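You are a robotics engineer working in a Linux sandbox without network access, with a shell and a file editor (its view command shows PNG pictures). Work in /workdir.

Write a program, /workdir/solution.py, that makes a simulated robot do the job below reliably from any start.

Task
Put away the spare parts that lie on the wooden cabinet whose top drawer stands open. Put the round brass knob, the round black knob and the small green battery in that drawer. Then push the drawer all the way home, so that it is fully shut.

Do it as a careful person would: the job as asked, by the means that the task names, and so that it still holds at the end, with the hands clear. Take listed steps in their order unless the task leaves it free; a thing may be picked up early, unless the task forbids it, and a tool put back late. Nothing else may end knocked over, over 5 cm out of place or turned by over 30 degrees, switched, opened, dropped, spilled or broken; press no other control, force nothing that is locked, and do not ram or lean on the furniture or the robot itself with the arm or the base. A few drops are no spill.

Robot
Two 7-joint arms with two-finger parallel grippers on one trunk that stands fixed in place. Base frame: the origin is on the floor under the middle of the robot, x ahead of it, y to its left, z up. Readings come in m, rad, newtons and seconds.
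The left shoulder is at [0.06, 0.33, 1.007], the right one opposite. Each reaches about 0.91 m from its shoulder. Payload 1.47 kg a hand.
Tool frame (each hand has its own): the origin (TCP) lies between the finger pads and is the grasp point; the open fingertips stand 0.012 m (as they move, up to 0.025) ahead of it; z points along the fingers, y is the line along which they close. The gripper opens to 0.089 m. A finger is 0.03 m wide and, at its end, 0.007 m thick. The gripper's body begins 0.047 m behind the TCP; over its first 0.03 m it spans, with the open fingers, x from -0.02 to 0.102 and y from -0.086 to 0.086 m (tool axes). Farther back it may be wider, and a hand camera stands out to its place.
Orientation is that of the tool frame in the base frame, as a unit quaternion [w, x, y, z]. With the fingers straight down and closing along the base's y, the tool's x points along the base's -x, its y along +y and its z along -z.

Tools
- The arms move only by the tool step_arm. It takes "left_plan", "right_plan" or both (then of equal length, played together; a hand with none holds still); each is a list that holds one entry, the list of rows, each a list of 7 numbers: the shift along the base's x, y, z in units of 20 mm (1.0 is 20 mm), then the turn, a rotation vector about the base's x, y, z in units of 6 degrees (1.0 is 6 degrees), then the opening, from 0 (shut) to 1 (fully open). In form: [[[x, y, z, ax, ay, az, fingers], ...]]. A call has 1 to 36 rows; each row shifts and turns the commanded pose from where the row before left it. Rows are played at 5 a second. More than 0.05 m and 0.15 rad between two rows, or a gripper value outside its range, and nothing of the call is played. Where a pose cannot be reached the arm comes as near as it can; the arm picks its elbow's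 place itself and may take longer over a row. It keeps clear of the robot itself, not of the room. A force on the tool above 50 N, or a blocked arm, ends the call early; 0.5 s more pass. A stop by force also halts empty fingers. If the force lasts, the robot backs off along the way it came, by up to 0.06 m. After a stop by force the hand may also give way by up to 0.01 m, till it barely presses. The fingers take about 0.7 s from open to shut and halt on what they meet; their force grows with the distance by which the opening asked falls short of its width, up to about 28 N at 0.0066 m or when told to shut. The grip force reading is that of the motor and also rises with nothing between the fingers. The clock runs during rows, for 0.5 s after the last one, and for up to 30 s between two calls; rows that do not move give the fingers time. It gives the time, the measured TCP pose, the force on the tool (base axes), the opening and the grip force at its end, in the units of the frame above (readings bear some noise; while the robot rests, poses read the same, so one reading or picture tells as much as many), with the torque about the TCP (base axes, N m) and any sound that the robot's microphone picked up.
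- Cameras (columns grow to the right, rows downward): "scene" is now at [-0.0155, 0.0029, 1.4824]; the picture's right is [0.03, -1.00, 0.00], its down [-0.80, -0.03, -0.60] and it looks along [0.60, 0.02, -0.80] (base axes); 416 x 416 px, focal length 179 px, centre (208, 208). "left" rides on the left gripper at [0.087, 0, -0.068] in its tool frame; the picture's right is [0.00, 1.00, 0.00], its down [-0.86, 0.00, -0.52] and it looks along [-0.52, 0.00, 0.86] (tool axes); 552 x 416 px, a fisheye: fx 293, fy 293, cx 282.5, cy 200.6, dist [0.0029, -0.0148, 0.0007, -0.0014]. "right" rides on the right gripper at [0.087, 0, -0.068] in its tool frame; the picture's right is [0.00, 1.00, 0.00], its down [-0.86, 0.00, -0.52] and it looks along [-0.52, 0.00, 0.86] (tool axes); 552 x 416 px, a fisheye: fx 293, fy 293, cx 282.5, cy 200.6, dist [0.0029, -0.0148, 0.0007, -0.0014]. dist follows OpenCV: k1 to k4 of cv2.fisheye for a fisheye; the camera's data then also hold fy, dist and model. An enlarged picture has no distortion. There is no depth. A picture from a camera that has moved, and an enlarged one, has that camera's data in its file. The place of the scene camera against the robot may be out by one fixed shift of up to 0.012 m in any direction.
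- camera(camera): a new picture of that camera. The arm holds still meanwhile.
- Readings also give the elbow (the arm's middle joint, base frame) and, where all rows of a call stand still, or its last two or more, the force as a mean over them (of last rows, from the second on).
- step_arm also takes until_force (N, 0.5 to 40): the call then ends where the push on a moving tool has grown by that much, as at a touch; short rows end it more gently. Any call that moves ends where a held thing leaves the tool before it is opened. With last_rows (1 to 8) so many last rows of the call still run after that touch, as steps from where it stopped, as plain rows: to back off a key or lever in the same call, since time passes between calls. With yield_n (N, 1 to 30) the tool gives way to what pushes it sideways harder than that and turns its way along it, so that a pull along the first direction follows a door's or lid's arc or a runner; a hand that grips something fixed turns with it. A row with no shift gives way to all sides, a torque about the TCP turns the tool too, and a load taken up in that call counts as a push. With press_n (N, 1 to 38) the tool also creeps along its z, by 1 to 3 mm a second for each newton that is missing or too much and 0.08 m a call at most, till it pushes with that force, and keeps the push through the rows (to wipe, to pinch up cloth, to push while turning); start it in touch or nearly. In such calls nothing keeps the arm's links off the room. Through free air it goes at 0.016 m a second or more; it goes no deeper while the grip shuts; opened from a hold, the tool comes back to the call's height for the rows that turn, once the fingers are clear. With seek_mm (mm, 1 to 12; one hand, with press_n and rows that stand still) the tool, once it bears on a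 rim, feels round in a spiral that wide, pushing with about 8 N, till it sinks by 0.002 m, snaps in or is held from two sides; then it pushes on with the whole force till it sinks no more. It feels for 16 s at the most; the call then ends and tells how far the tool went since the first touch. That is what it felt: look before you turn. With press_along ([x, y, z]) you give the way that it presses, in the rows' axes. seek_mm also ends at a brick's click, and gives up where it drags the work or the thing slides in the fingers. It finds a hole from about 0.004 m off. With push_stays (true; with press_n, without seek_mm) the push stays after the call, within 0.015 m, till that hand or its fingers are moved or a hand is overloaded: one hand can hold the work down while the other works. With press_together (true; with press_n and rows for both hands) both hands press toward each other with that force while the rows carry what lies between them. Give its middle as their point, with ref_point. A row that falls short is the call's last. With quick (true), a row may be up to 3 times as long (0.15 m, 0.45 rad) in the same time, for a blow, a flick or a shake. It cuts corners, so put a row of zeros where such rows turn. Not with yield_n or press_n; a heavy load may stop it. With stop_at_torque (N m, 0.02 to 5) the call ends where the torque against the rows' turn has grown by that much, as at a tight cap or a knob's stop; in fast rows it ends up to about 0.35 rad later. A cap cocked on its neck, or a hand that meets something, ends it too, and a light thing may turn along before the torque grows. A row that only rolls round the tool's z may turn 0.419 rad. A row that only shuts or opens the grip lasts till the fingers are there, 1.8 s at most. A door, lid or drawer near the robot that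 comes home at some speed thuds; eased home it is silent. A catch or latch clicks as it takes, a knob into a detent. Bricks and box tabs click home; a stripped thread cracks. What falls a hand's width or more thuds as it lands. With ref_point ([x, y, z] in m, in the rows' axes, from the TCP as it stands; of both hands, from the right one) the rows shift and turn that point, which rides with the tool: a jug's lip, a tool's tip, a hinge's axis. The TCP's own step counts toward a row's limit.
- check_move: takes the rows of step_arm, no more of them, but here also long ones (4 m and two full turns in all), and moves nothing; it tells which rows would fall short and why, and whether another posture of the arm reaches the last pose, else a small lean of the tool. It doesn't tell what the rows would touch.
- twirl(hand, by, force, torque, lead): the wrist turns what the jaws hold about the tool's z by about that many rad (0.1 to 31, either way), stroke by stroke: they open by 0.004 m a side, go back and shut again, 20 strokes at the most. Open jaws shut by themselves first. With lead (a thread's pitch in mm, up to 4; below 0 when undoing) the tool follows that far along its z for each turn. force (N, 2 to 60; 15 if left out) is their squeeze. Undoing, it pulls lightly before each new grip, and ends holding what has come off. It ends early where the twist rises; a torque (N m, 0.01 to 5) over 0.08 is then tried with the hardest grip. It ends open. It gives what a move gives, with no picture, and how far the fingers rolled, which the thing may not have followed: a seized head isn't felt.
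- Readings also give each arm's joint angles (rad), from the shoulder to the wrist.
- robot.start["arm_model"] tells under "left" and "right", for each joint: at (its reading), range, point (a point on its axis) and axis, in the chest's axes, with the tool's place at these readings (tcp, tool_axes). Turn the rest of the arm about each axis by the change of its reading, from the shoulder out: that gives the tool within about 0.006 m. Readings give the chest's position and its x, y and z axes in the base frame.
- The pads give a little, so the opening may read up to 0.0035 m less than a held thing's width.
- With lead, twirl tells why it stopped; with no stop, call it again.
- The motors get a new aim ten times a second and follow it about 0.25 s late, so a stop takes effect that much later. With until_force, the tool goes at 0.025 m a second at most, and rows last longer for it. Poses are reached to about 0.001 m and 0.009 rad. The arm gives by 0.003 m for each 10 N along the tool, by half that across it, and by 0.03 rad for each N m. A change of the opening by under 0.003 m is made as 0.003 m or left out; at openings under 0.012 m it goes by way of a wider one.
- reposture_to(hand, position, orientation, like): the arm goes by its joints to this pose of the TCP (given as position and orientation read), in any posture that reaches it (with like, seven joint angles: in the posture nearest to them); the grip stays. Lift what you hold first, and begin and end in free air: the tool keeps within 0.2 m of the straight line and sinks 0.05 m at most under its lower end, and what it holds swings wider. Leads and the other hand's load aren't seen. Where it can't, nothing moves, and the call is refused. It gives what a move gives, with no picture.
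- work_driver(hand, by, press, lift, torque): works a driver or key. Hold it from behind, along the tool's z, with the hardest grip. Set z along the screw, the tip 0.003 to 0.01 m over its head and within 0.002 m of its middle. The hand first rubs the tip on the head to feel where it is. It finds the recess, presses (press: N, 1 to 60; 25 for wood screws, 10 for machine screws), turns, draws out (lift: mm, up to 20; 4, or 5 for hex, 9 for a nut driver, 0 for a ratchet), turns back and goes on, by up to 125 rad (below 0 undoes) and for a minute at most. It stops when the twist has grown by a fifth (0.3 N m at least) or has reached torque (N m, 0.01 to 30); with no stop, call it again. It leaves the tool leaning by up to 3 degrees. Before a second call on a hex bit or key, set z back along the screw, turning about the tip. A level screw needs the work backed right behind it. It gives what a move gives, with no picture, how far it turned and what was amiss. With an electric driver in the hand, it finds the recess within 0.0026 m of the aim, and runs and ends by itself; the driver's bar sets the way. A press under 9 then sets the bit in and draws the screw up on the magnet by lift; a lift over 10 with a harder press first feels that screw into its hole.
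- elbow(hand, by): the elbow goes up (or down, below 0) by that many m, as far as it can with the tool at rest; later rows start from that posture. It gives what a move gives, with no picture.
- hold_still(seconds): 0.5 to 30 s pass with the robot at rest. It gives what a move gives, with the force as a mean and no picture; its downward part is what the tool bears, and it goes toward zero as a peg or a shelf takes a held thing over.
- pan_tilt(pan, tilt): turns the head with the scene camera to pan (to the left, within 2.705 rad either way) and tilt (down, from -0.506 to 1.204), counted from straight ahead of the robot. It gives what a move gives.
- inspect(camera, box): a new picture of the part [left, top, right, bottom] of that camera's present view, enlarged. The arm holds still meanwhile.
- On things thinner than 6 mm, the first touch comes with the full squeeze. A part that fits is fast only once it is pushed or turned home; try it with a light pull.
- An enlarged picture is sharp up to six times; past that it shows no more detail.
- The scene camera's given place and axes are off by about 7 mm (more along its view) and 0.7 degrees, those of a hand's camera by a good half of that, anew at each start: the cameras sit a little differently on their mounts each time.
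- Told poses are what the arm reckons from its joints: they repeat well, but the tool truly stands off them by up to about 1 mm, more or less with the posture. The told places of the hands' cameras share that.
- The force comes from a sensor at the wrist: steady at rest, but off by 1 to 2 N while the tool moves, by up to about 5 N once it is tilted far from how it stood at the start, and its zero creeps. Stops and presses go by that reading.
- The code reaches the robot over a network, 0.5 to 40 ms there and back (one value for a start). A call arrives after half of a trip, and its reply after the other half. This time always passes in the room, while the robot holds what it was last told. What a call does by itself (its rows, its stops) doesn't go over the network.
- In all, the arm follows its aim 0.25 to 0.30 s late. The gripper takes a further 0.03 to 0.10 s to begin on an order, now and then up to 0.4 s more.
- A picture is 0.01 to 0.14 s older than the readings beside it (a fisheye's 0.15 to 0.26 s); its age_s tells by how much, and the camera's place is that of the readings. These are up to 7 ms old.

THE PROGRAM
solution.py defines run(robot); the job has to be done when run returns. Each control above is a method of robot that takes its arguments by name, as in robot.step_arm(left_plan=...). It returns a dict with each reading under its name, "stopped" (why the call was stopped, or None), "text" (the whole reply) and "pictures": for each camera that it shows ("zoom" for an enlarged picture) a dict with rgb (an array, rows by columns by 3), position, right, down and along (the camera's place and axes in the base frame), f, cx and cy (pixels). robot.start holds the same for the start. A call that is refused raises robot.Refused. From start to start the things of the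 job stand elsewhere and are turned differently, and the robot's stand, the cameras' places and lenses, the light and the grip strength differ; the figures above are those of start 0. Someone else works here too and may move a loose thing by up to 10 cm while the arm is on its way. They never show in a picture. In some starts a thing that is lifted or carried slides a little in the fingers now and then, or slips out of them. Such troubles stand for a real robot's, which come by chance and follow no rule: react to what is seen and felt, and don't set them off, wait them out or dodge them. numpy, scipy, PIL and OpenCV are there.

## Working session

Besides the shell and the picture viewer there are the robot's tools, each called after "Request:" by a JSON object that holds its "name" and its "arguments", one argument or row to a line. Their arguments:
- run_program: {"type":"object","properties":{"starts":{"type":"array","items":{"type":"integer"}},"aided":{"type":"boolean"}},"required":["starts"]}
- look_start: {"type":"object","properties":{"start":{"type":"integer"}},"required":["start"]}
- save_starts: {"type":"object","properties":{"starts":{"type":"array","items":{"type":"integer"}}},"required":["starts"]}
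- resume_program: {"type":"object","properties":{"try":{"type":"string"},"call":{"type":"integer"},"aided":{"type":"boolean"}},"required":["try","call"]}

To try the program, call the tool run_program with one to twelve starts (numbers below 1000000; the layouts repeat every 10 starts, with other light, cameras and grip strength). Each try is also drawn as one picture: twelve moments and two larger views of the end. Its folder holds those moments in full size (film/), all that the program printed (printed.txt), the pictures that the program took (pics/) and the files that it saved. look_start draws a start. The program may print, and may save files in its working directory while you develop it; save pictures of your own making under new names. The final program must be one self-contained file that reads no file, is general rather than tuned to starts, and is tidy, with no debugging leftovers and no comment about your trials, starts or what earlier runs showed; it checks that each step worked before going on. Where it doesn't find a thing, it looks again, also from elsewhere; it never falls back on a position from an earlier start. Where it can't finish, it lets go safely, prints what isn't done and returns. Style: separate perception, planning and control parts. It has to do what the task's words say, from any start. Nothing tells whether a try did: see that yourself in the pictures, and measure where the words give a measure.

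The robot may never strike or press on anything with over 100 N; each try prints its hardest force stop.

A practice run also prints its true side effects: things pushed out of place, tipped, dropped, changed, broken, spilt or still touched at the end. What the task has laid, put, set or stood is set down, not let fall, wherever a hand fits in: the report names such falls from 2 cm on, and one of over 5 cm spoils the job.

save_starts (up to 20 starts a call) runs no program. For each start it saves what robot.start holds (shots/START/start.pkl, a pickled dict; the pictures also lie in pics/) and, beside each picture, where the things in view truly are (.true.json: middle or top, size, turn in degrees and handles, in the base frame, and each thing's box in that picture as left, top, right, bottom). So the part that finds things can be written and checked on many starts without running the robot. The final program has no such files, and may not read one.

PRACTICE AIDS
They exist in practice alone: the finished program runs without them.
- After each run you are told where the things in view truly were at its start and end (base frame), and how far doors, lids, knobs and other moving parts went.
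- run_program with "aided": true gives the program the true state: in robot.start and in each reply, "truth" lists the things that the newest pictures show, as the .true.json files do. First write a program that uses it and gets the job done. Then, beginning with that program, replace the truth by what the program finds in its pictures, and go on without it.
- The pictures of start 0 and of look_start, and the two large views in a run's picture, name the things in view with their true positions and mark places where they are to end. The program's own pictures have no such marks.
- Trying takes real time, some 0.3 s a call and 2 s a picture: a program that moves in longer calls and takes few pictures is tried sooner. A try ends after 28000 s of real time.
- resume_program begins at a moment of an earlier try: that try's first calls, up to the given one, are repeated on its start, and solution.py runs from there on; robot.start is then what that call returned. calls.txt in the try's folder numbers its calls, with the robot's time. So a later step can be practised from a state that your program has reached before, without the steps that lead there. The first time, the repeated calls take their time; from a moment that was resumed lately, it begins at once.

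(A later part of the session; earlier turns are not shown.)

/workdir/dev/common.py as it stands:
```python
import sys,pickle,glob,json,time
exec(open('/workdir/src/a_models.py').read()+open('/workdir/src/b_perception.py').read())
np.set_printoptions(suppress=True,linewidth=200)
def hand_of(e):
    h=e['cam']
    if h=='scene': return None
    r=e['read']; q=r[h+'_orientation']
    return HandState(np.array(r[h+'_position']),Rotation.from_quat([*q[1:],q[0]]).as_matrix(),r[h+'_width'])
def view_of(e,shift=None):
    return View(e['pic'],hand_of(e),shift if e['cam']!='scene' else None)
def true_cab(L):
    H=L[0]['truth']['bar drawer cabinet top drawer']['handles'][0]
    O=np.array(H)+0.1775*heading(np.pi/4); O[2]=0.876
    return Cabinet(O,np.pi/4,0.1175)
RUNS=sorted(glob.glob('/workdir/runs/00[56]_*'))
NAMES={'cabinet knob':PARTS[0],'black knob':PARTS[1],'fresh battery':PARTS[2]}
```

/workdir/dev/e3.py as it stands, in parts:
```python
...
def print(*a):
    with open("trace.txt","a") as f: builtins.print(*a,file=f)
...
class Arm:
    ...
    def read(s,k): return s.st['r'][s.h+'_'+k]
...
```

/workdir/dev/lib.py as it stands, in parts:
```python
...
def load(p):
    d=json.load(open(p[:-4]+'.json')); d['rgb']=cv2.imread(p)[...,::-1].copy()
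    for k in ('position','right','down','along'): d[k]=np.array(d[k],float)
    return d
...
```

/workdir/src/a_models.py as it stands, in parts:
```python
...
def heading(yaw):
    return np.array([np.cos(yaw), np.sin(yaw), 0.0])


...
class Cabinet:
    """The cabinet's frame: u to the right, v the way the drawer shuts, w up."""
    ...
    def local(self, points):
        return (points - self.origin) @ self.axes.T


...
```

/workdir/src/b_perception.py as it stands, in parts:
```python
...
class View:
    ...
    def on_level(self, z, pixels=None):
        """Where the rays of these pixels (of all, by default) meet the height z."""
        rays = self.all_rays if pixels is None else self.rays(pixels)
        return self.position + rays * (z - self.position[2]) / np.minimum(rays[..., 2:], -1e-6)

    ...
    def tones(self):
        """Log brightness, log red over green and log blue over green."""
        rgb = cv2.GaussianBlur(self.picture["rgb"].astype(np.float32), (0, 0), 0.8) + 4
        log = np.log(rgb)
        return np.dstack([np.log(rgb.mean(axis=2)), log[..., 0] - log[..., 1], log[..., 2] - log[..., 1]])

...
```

View /workdir/runs/007_start0/film.png

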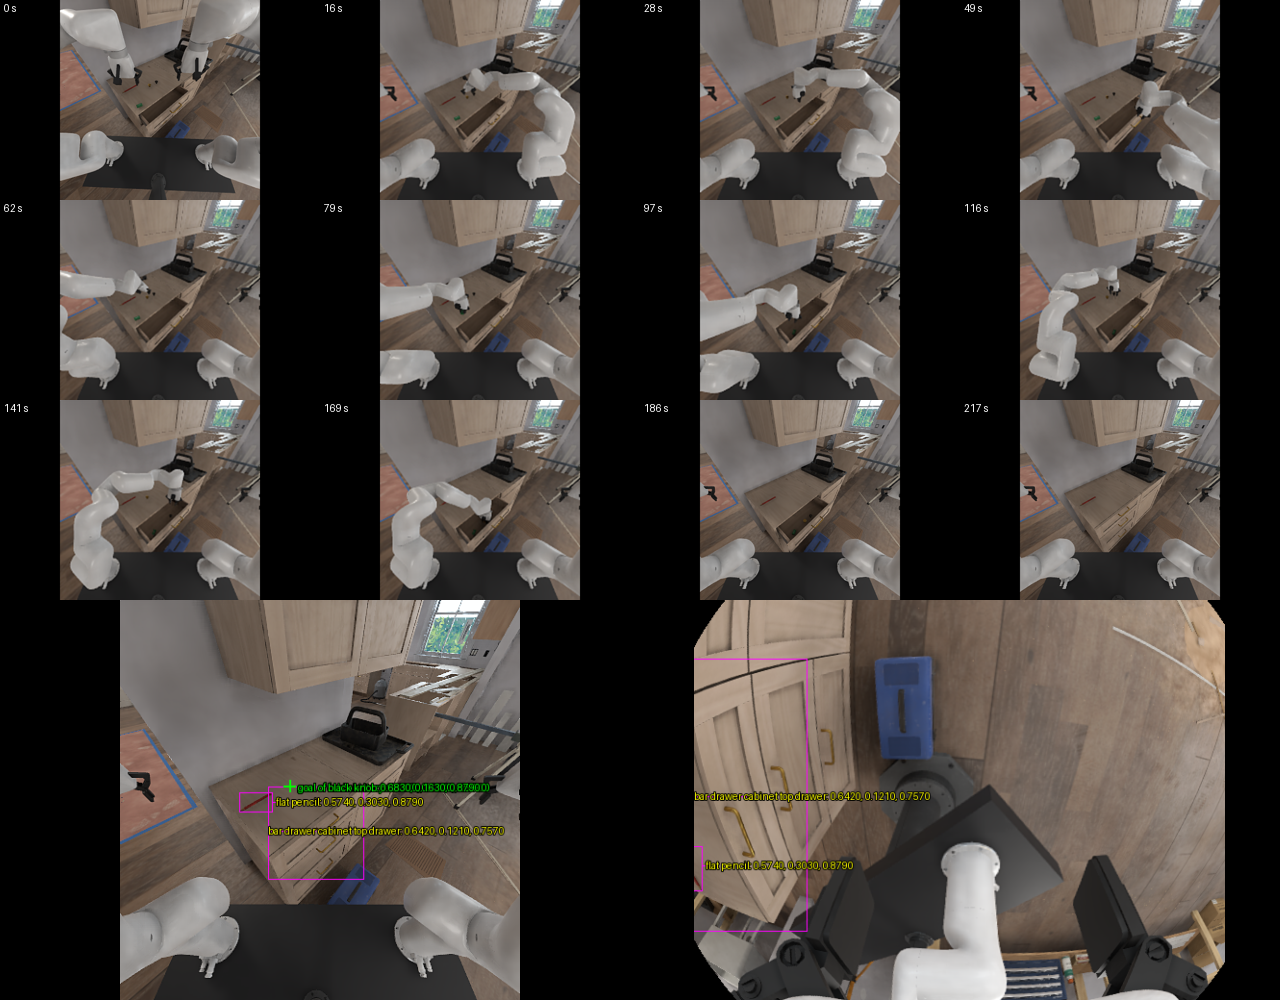

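```bash
cd /workdir && grep -A3 "n4 g P.*0.87" runs/007_start0/trace.txt runs/007_start3/trace.txt | grep "g4.0\|n1 g" | cut -c1-160; python3 - <<'EOF'
import pickle,cv2,numpy as np
L=pickle.load(open('runs/007_start0/log.pkl','rb')); M=pickle.load(open('runs/006_start6/log.pkl','rb'))
def g(e,crop,s):
    im=e['pic']['rgb'][...,::-1][crop[1]:crop[3],crop[0]:crop[2]]; im=(255*np.clip(im/140,0,1)**0.6).astype(np.uint8); return cv2.resize(im,None,fx=s,fy=s,interpolation=cv2.INTER_CUBIC)
a=g(L[13],(130,20,450,380),1.6); b=g([e for e in M if e['tag'].startswith('released')][2],(60,20,500,380),1.6)
cv2.imwrite('dev/o.png',np.hstack([a,b]))
EOF
```

```text
runs/007_start0/trace.txt-   87.7 step_ l n36 g4.0 P([0.3242, 0.0443, 0.7843] y-19 t0) w 0.0259 F [1.1, 1.4, 0.0] q [0.1, 0.1, 0.7, 2.5, -0.2, 0.5, 0.6] stopped
runs/007_start0/trace.txt-   88.8 step_ l n1 g P([0.3237, 0.044, 0.7844] y-19 t0) w 0.0422 F [0.1, 0.0, 0.1] q [0.1, 0.1, 0.7, 2.5, -0.2, 0.5, 0.6]  
runs/007_start0/trace.txt-   91.0 step_ l n8 g4.0 P([0.3234, 0.0438, 0.8196] y-19 t0) w 0.0422 F [-0.1, -0.2, 0.0] q [0.1, -0.0, 0.8, 2.5, 0.0, 0.6, 0.5]  
runs/007_start0/trace.txt-   131.1 step_ l n36 g4.0 P([0.4874, -0.12, 0.7603] y-20 t-0) w 0.0311 F [0.1, 0.1, -0.2] q [0.5, 0.8, 0.4, 1.5, -0.4, 0.9, 0.7] stopp
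runs/007_start0/trace.txt-   132.1 step_ l n1 g P([0.4877, -0.1193, 0.7594] y-20 t-0) w 0.0414 F [1.6, 1.9, -1.3] q [0.5, 0.8, 0.4, 1.5, -0.4, 0.9, 0.7]  
runs/007_start0/trace.txt-   134.2 step_ l n8 g4.0 P([0.4874, -0.1196, 0.7951] y-20 t-0) w 0.0422 F [-0.3, 0.1, -0.5] q [0.5, 0.7, 0.4, 1.5, -0.3, 0.9, 0.7]  
runs/007_start0/trace.txt-   169.2 step_ l n36 g4.0 P([0.4265, -0.0582, 0.7602] y-19 t0) w 0.0311 F [-0.1, 0.2, -0.3] q [0.5, 0.6, 0.3, 2.0, -0.3, 0.7, 0.7] sto
runs/007_start0/trace.txt-   170.1 step_ l n1 g P([0.4265, -0.0582, 0.7602] y-19 t0) w 0.0422 F [0.3, 0.0, -0.3] q [0.5, 0.6, 0.3, 2.0, -0.3, 0.7, 0.7]  
runs/007_start0/trace.txt-   172.2 step_ l n8 g4.0 P([0.426, -0.0577, 0.7952] y-19 t0) w 0.0422 F [0.2, 0.1, -0.2] q [0.5, 0.5, 0.4, 2.0, -0.3, 0.7, 0.7]  
runs/007_start3/trace.txt-   93.8 step_ l n36 g4.0 P([0.5041, -0.0129, 0.7606] y-20 t0) w 0.0315 F [-0.1, 0.8, 0.3] q [0.2, 0.7, 0.5, 1.8, -0.5, 0.8, 0.6] stopp
runs/007_start3/trace.txt-   94.7 step_ l n1 g P([0.504, -0.0129, 0.7606] y-20 t0) w 0.042 F [0.0, 0.4, 0.0] q [0.2, 0.7, 0.5, 1.8, -0.5, 0.8, 0.6]  
runs/007_start3/trace.txt-   96.9 step_ l n8 g4.0 P([0.5038, -0.0122, 0.7958] y-20 t0) w 0.042 F [0.2, 0.2, 0.0] q [0.1, 0.6, 0.6, 1.8, -0.4, 0.8, 0.6]  
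runs/007_start3/trace.txt-   135.0 step_ l n36 g4.0 P([0.5644, -0.0749, 0.7651] y-20 t-0) w 0.0315 F [0.2, 0.4, 0.3] q [0.4, 0.9, 0.4, 1.4, -0.4, 1.0, 0.5] stop
runs/007_start3/trace.txt-   135.9 step_ l n1 g P([0.5644, -0.0749, 0.7651] y-20 t-0) w 0.042 F [0.1, 0.3, 0.0] q [0.4, 0.9, 0.4, 1.4, -0.4, 1.0, 0.5]  
runs/007_start3/trace.txt-   138.1 step_ l n8 g4.0 P([0.5644, -0.0745, 0.8005] y-20 t-0) w 0.042 F [0.1, 0.3, -0.1] q [0.4, 0.8, 0.4, 1.4, -0.4, 1.0, 0.5]  
runs/007_start3/trace.txt-   177.2 step_ l n36 g4.0 P([0.4218, 0.0689, 0.7589] y-20 t-0) w 0.0261 F [0.1, 0.6, 0.8] q [0.2, 0.3, 0.4, 2.3, -0.3, 0.5, 0.5] stopp
runs/007_start3/trace.txt-   178.1 step_ l n1 g P([0.4218, 0.0689, 0.7588] y-20 t-0) w 0.042 F [0.1, 0.6, 0.0] q [0.2, 0.3, 0.4, 2.3, -0.3, 0.5, 0.5]  
runs/007_start3/trace.txt-   180.3 step_ l n8 g4.0 P([0.4218, 0.0691, 0.7941] y-20 t-0) w 0.042 F [0.1, 0.5, -0.1] q [0.1, 0.2, 0.5, 2.3, -0.2, 0.6, 0.4]  
```

View /workdir/dev/o.png

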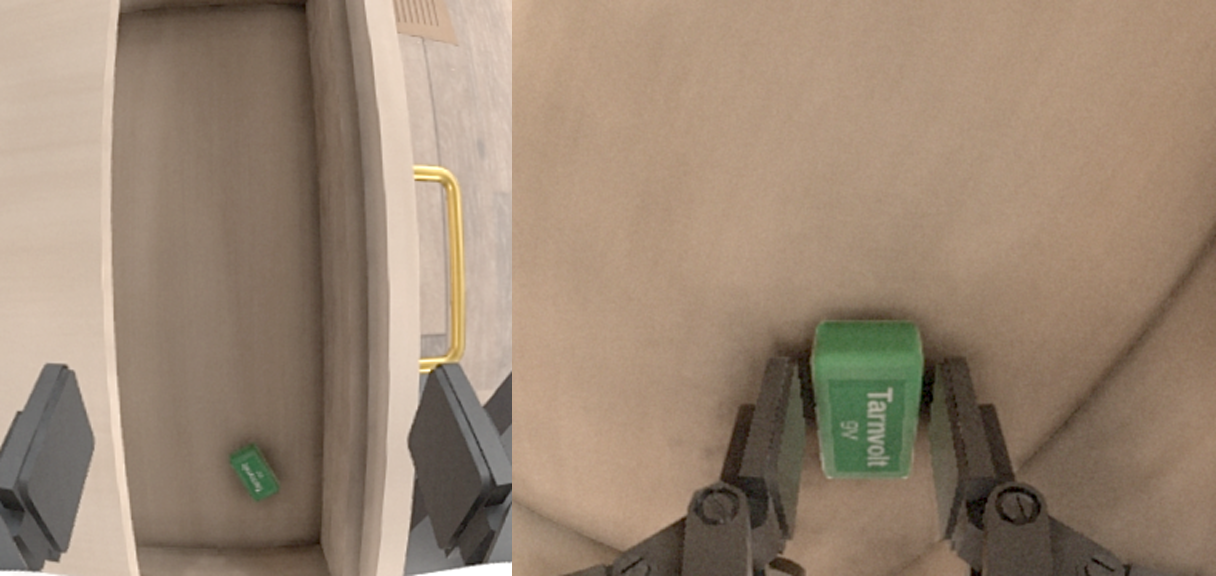

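```bash
cd /workdir && cat > dev/t_wall.py <<'EOF'
exec(open('dev/common.py').read())
L=pickle.load(open('runs/007_start0/log.pkl','rb')); e=L[13]; v=view_of(e,np.array([-0.0019,-0.002,-0.0034]))
T=Cabinet(np.array([0.374,-0.146,0.876])+0.1765*heading(np.pi/4),np.pi/4,0.15)
print('cam',T.local(v.position), e['truth']['bar drawer cabinet top drawer'])
row=150
prof=v.tones[row-15:row+15,:,0].mean(0)
for c in range(190,400,2):
    a=T.local(v.on_level(0.876,[c,row]))[1]; b=T.local(v.on_level(0.732,[c,row]))[1]
    if c<206 or c>316: print(c,round(float(prof[c]),2),round(a,4),round(b,4))
EOF
python3 dev/t_wall.py
```

```text
cam [-0.00356347 -0.07625162  0.24189732] {'name': 'bar drawer cabinet top drawer', 'centre': [0.533, 0.013, 0.757], 'handles': [[0.35, -0.17, 0.848]], 'moves': 'slides', 'axis': [-0.71, -0.71, 0.0], 'now': 0.1534, 'shut_open': [0.0, 0.44]}
190 4.5 0.0023 0.0491
192 4.52 0.0005 0.0462
194 4.6 -0.0013 0.0432
196 4.62 -0.0032 0.0403
198 4.53 -0.005 0.0375
200 4.07 -0.0068 0.0346
202 3.98 -0.0086 0.0317
204 3.98 -0.0104 0.0289
318 3.43 -0.1068 -0.125
320 3.39 -0.1085 -0.1277
322 3.33 -0.1102 -0.1304
324 3.19 -0.1119 -0.1331
326 3.05 -0.1136 -0.1358
328 2.97 -0.1153 -0.1385
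330 3.21 -0.117 -0.1412
332 3.35 -0.1187 -0.1439
334 3.44 -0.1204 -0.1467
336 3.51 -0.1221 -0.1494
338 3.59 -0.1238 -0.1522
340 3.6 -0.1256 -0.1549
342 3.59 -0.1273 -0.1577
344 3.6 -0.129 -0.1604
346 3.66 -0.1308 -0.1632
348 3.67 -0.1325 -0.166
350 3.63 -0.1343 -0.1688
352 3.55 -0.136 -0.1716
354 3.45 -0.1378 -0.1744
356 3.39 -0.1395 -0.1772
358 3.64 -0.1413 -0.1801
360 3.84 -0.1431 -0.1829
362 3.89 -0.1449 -0.1858
364 3.94 -0.1467 -0.1886
366 4.02 -0.1485 -0.1915
368 4.06 -0.1503 -0.1944
370 4.21 -0.1521 -0.1973
372 4.59 -0.1539 -0.2002
374 4.64 -0.1558 -0.2031
376 4.64 -0.1576 -0.206
378 4.64 -0.1595 -0.209
380 4.64 -0.1613 -0.212
382 4.63 -0.1632 -0.2149
384 4.62 -0.1651 -0.2179
386 4.62 -0.167 -0.2209
388 4.64 -0.1688 -0.224
390 4.56 -0.1708 -0.227
392 4.49 -0.1727 -0.2301
394 4.5 -0.1746 -0.2331
396 4.5 -0.1765 -0.2362
398 4.48 -0.1785 -0.2393
```

```bash
cd /workdir && ls && wc -l src/* && cat src/a_models.py src/c_planning.py
```

```text
build.sh
dev
pics
runs
shots
solution.py
src
start0
  187 src/a_models.py
  375 src/b_perception.py
  212 src/c_planning.py
  177 src/d_control.py
  318 src/e_job.py
 1269 total
"""Put the two knobs and the battery into the cabinet's open drawer and shut it.

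The file has five parts: models (shapes and frames), perception (pictures to
places), planning (places to hand poses), control (poses to robot calls) and
the job that ties them together. Units are metres, radians and newtons.
"""

from collections import Counter
from dataclasses import dataclass, replace
from functools import cached_property
from itertools import product
from typing import NamedTuple

import cv2
import numpy as np
from scipy.spatial.transform import Rotation

# =============================================================================
# Models
# =============================================================================

UP = np.array([0.0, 0.0, 1.0])

# The robot.
SHOULDERS = {"left": np.array([0.06, 0.33, 1.007]), "right": np.array([0.06, -0.33, 1.007])}
ARM_LENGTH = 0.63  # shoulder to wrist, short of fully stretched
WRIST_BACK, WRIST_ASIDE = 0.247, 0.076  # the wrist's place behind and beside the TCP
BASE_PLATE_EDGE = 0.16  # the plate that carries the arms ends at this x
FULL_OPENING = 0.0888
FINGER_HALF_WIDTH = 0.015
HAND_CAMERA = np.array([0.087, 0.0, -0.068])

# The cabinet's make. Its place, heading, exact height and opening are measured.
NOMINAL_HEIGHT = 0.876
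TOP_DEPTH = 0.59
CABINET_HALF_WIDTH = 0.303
NEIGHBOUR_STRIP = 0.15  # the top runs on to the right, over the next cabinet
DRAWER_HALF_WIDTH = 0.245  # inside
DRAWER_DEPTH = 0.144  # from the cabinet's top down to the drawer's floor
FRONT_THICKNESS = 0.02
HANDLE_DROP = 0.028  # from the cabinet's top down to the handle's bar
HANDLE_LENGTH = 0.13


def heading(yaw):
    return np.array([np.cos(yaw), np.sin(yaw), 0.0])


def wrap(angle, period=2 * np.pi):
    return (angle + period / 2) % period - period / 2


def distance(one, other):
    return np.linalg.norm(one.position - other.position)


def fingertip_reach(opening):
    """How far the fingertips stand ahead of the TCP; they swing forward as they close."""
    link, link_aside = 0.055, 0.0355 - (FULL_OPENING - opening) / 2
    return np.sqrt(link**2 - link_aside**2) - 0.030


class Pose(NamedTuple):
    """A hand pose: fingers down, the camera's side facing `yaw` and raised by `tilt`."""

    position: np.ndarray
    yaw: float
    tilt: float = 0.0

    @property
    def axes(self):
        x = heading(self.yaw) * np.cos(self.tilt) + UP * np.sin(self.tilt)
        z = heading(self.yaw) * np.sin(self.tilt) - UP * np.cos(self.tilt)
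        return np.stack([x, np.cross(z, x), z], axis=1)

    def shifted(self, offset):
        return self._replace(position=self.position + offset)

    def at_height(self, z):
        return self.shifted((z - self.position[2]) * UP)

    def towards(self, other, share):
        return Pose(*(a + (b - a) * share for a, b in zip(self, other)))


@dataclass(frozen=True)
class Cabinet:
    """The cabinet's frame: u to the right, v the way the drawer shuts, w up."""

    origin: np.ndarray  # middle of the top's front edge
    yaw: float  # heading of v
    gap: float  # clear opening between the top's edge and the drawer's front
    handle_offset: float = 0.06  # from the inner face of that front to the handle's bar

    @property
    def axes(self):
        return np.array([heading(self.yaw - np.pi / 2), heading(self.yaw), UP])

    @property
    def height(self):
        return self.origin[2]

    @property
    def handle(self):
        return self.point(0, -self.gap - self.handle_offset, -HANDLE_DROP)

    def point(self, u, v, w=0.0):
        return self.origin + np.stack(np.broadcast_arrays(u, v, w), axis=-1) @ self.axes

    def local(self, points):
        return (points - self.origin) @ self.axes.T


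@dataclass(frozen=True, eq=False)
class Stance:
    """One way in which a part can rest, with its origin on the surface under the grip."""

    pieces: tuple  # convex point clouds
    period: float  # the turn after which it looks the same; 0 if it is round
    grips: tuple  # (turn of the hand against the part, width, drawback)
    grip_height: float
    tip_height: float = 0.003  # the fingertips stay this far above the surface


class Part(NamedTuple):
    name: str
    colour: str
    stances: tuple


class Sighting(NamedTuple):
    stance: Stance
    position: np.ndarray
    yaw: float
    quality: float = 0.0


def knob_stances():
    """A mushroom-shaped knob on its foot, on its head and on its side."""
    angles = np.linspace(0, 2 * np.pi, 20, endpoint=False)
    foot = [(0.0, 0.0072), (0.005, 0.0056)]
    stem = [(0.005, 0.0056), (0.016, 0.006)]
    head = [(0.016, 0.006), (0.021, 0.016), (0.026, 0.016), (0.0295, 0.0105), (0.032, 0.003)]
    solids = [
        np.array([[r * np.cos(a), r * np.sin(a), z] for z, r in profile for a in angles])
        for profile in (foot, stem, head)
    ]

    def leaning(degrees):
        turn = Rotation.from_euler("y", degrees, degrees=True)
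        pieces = [turn.apply(solid - 0.02 * UP) for solid in solids]
        lowest = min(piece[:, 2].min() for piece in pieces)
        return tuple(piece - lowest * UP for piece in pieces)

    def all_round(width):
        return tuple((turn, width, 0.0) for turn in np.radians(np.arange(0, 180, 10)))

    by_the_rim = tuple((np.radians(a), 0.032, abs(a) / 40) for a in (0, -8, 8, -16, 16))
    end_to_end = ((np.pi / 2, 0.036, 2.0),)
    return (
        Stance(leaning(0), 0.0, all_round(0.032), grip_height=0.023),
        Stance(leaning(180), 0.0, all_round(0.0144), grip_height=0.028, tip_height=0.016),
        Stance(leaning(70), 2 * np.pi, by_the_rim + end_to_end, grip_height=0.015),
    )


def block_stances(length, width, thickness):
    """A block on each of its three kinds of face."""

    def resting(long, short, tall):
        corners = np.array(list(product((-long / 2, long / 2), (-short / 2, short / 2), (0, tall))))
        grips = ((0.0, short, 0.0), (np.pi / 2, long, 1.5))
        return Stance((corners,), np.pi, grips, grip_height=tall / 2)

    return (
        resting(length, width, thickness),
        resting(length, thickness, width),
        resting(width, thickness, length),
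    )


PARTS = (
    Part("brass knob", "brass", knob_stances()),
    Part("black knob", "black", knob_stances()),
    Part("green battery", "green", block_stances(0.048, 0.026, 0.017)),
)



# =============================================================================
# Planning
# =============================================================================

LOOK_TILT = np.radians(30)  # points the hand's camera straight down
TILTS = np.radians(np.arange(0, 61, 5))
LIFT = 0.04  # a part is carried this far above the top
CLEAR_HEIGHT = 0.08  # with the TCP this far above the top, the hand passes over everything on it
NEEDED_GAP, ROOMY_GAP = 0.144, 0.18  # openings of the drawer for the hand to fit in


class Grasp(NamedTuple):
    side: str
    pose: Pose
    width: float
    opening: float

    @property
    def hover(self):
        return self.pose.shifted(-0.05 / np.cos(self.pose.tilt) * self.pose.axes[:, 2])

    @property
    def lifted(self):
        return self.pose.shifted(LIFT * UP)


class Route(NamedTuple):
    """The way of a part into the drawer; it leads over the top or the drawer throughout."""

    brink: Pose
    above: Pose
    entry: Pose
    floor: Pose


def nearer_side(point):
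    return min(SHOULDERS, key=lambda side: np.linalg.norm(point - SHOULDERS[side]))


def outward(side, point):
    """The yaw that leaves the wrist the most room to turn either way."""
    offset = point - SHOULDERS[side]
    return np.arctan2(offset[1], offset[0])


def handiest_yaw(side, point, yaws):
    return outward(side, point) + min((wrap(yaw - outward(side, point)) for yaw in yaws), key=abs)


def within_reach(side, *poses):
    def stretch(pose):
        fingers = pose.axes[:, 2]
        wrist = pose.position - WRIST_BACK * fingers - SHOULDERS[side]
        along = wrist @ fingers
        return np.hypot(np.linalg.norm(wrist - along * fingers) - WRIST_ASIDE, along)

    return all(stretch(pose) < ARM_LENGTH for pose in poses)


def rest_pose(side):
    """A pose beside the robot, out of the head's view and of the other arm's way."""
    sign = np.sign(SHOULDERS[side][1])
    return Pose(np.array([0.33, sign * 0.55, 1.12]), sign * 0.68)


def retreat_pose(side, pose):
    """A pose near the shoulder, from which the arm can swing to rest clear of the furniture."""
    yaw = outward(side, pose.position)
    return Pose(SHOULDERS[side] + 0.42 * heading(yaw) + 0.06 * UP, yaw)


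# ---- Looking ----------------------------------------------------------------


def camera_pose(place, yaw, tilt=LOOK_TILT):
    return Pose(place - Pose(place, yaw, tilt).axes @ HAND_CAMERA, yaw, tilt)


def look_down_pose(side, cabinet, point, height=0.21):
    """Looks down on the point, from as nearly above it as the arm reaches and the wall allows."""
    u, v, _ = cabinet.local(point)
    target = cabinet.point(u, min(v, TOP_DEPTH - 0.13))
    yaw = outward(side, target)
    poses = [
        camera_pose(target - back * heading(yaw) + height * UP, yaw, LOOK_TILT + np.arctan2(back, height))
        for back in np.arange(0, 0.2, 0.02)
    ]
    return next((pose for pose in poses if within_reach(side, pose)), poses[-1])


def drawer_look_pose(cabinet, v, height=0.25):
    """Looks down from above the drawer's middle line, with the drawer across the picture."""
    return camera_pose(cabinet.point(0, v, height), cabinet.yaw)


def search_spots(cabinet):
    """Points from above which the hand's camera sees the whole top between them."""
    spots = ((0.0, 0.2), (-0.15, 0.14), (-0.15, 0.4), (0.12, 0.38), (0.2, 0.12))
    return [cabinet.point(u, v) for u, v in spots]


def touch_poses(side, cabinet, clutter):
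    """Poses over bare spots of the top, the barest first."""
    spots = [cabinet.point(u, v, CLEAR_HEIGHT) for u in np.arange(-0.2, 0.21, 0.05) for v in (0.03, 0.08)]
    poses = [Pose(spot, outward(side, spot)) for spot in spots]

    def merit(pose):
        room = np.linalg.norm((clutter - pose.position)[:, :2], axis=1).min(initial=0.09)
        return room - 0.05 * np.linalg.norm(pose.position - cabinet.origin)

    return sorted((pose for pose in poses if within_reach(side, pose)), key=merit, reverse=True)


# ---- The drawer -------------------------------------------------------------


def handle_pose(side, cabinet):
    """Has the handle's bar between the fingers' ends."""
    yaw = handiest_yaw(side, cabinet.handle, cabinet.yaw + np.radians([-90, 90]))
    return Pose(cabinet.handle + 0.011 * UP, yaw)


def extra_pull(cabinet):
    """How much farther to open the drawer for the hand, short of the robot's own plate."""
    corners = cabinet.point(np.array([-1, 1]) * CABINET_HALF_WIDTH, -cabinet.gap - FRONT_THICKNESS)
    room = (corners[:, 0].min() - BASE_PLATE_EDGE - 0.004) / max(np.cos(cabinet.yaw), 0.1)
    return min(ROOMY_GAP - cabinet.gap, room)


def plan_routes(side, cabinet, start, taken):
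    """Ways from `start` to free places on the drawer's floor, the best first."""
    yaw = handiest_yaw(side, cabinet.point(0, -cabinet.gap / 2), cabinet.yaw + np.radians([-65, 65]))
    camera_side = np.sign(heading(yaw) @ cabinet.axes[0])
    start_u, _, carry_w = cabinet.local(start.position)
    carry_w += 0.02 * np.sin(start.tilt)  # set upright, a slanted hand's load hangs lower
    ranked = []
    for u in camera_side * np.arange(-0.17, 0.125, 0.029):
        above = Pose(cabinet.point(u, -cabinet.gap / 2, carry_w), yaw)
        entry, floor = above.at_height(cabinet.height), above.at_height(cabinet.height - DRAWER_DEPTH)
        brinks = (Pose(cabinet.point(u, 0.045, carry_w), yaw, tilt) for tilt in TILTS)
        brink = next((pose for pose in brinks if within_reach(side, pose)), None)
        if brink is not None and within_reach(side, above, floor):
            room = min((np.linalg.norm(place - floor.position) for place in taken), default=np.inf)
            cost = abs(u - start_u) + 2 * brink.tilt / np.pi + 20 * max(0.085 - room, 0)
            ranked.append((cost, Route(brink, above, entry, floor)))
    return [route for _, route in sorted(ranked, key=lambda entry: entry[0])]


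# ---- Grasping ---------------------------------------------------------------


def grasp_pose(sighting, yaw, tilt, width):
    """Puts the middle of the pads on the part, with the fingertips just off the surface."""
    pose = Pose(sighting.position, yaw, tilt)
    across, back = np.meshgrid(np.linspace(-1, 1, 11) * FINGER_HALF_WIDTH, np.linspace(0, 0.036, 13))
    pad = np.outer(across, pose.axes[:, 0]) + np.outer(fingertip_reach(width) - back, pose.axes[:, 2])
    height = sighting.stance.tip_height - pad[:, 2].min()
    nearness = np.exp(-(((pad[:, 2] + height - sighting.stance.grip_height) / 0.003) ** 2))
    middle = nearness @ pad / nearness.sum()
    return pose.shifted([-middle[0], -middle[1], height])


def clearance(grasp, clutter):
    """The least distance from the open hand to the clutter; below zero where they overlap."""
    points = np.vstack([clutter - 0.005 * UP, clutter + 0.02 * UP])
    x, y, z = ((points - grasp.pose.position) @ grasp.pose.axes).T
    tip, half_opening = fingertip_reach(grasp.width), grasp.opening / 2
    boxes = ((0.016, half_opening + 0.012, tip), (0.016, half_opening + 0.04, tip - 0.035), (0.04, 0.086, -0.047))
    gaps = [np.max([np.abs(x) - half_x, np.abs(y) - half_y, z - front], axis=0) for half_x, half_y, front in boxes]
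    return np.min(gaps, initial=np.inf)


def clear_of_wall(pose, cabinet):
    extremes = np.array([[0.11, -0.03, -0.068], [0.11, 0.03, -0.068], [0, -0.08, -0.03], [0, 0.08, -0.03]])
    return cabinet.local(pose.position + extremes @ pose.axes.T)[:, 1].max() < TOP_DEPTH - 0.015


def possible_grasps(side, sighting, cabinet):
    """Each (grasp, drawback) that the arm reaches, with the hand as upright as it can be."""
    radial = outward(side, sighting.position)
    for (turn, width, drawback), flip in product(sighting.stance.grips, (0, np.pi)):
        swivel = wrap(sighting.yaw + turn + flip - radial)
        if abs(swivel) > np.radians(115):
            continue
        for tilt in TILTS:
            grasp = Grasp(side, grasp_pose(sighting, radial + swivel, tilt, width), width, 0.0)
            if within_reach(side, grasp.pose, grasp.hover, grasp.lifted) and clear_of_wall(grasp.pose, cabinet):
                awkwardness = drawback + tilt / np.radians(15) + abs(swivel) / np.radians(70)
                yield grasp._replace(opening=max(width, 0.026) + 0.028), awkwardness
                yield grasp._replace(opening=width + 0.014), awkwardness + 1.0
                break


def plan_grasps(sighting, clutter, cabinet, active_side, failed):
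    """Grasps with either hand, the best first; those like one that has failed come later."""

    def cost(entry):
        grasp, drawback = entry
        crowding = max(0.01 - clearance(grasp, clutter), 0) / 0.0025
        alike = sum(old.side == grasp.side and abs(old.pose.yaw - grasp.pose.yaw) < 0.4 for old in failed)
        return drawback + crowding + alike + (grasp.side != active_side)

    entries = [entry for side in SHOULDERS for entry in possible_grasps(side, sighting, cabinet)]
    return [grasp for grasp, _ in sorted(entries, key=cost)]


def corrected(grasp, before, after):
    """The same grasp, for the part as it is sighted now."""
    yaw = grasp.pose.yaw + turn_between(before, after)
    return grasp._replace(pose=grasp_pose(after, yaw, grasp.pose.tilt, grasp.width))
```

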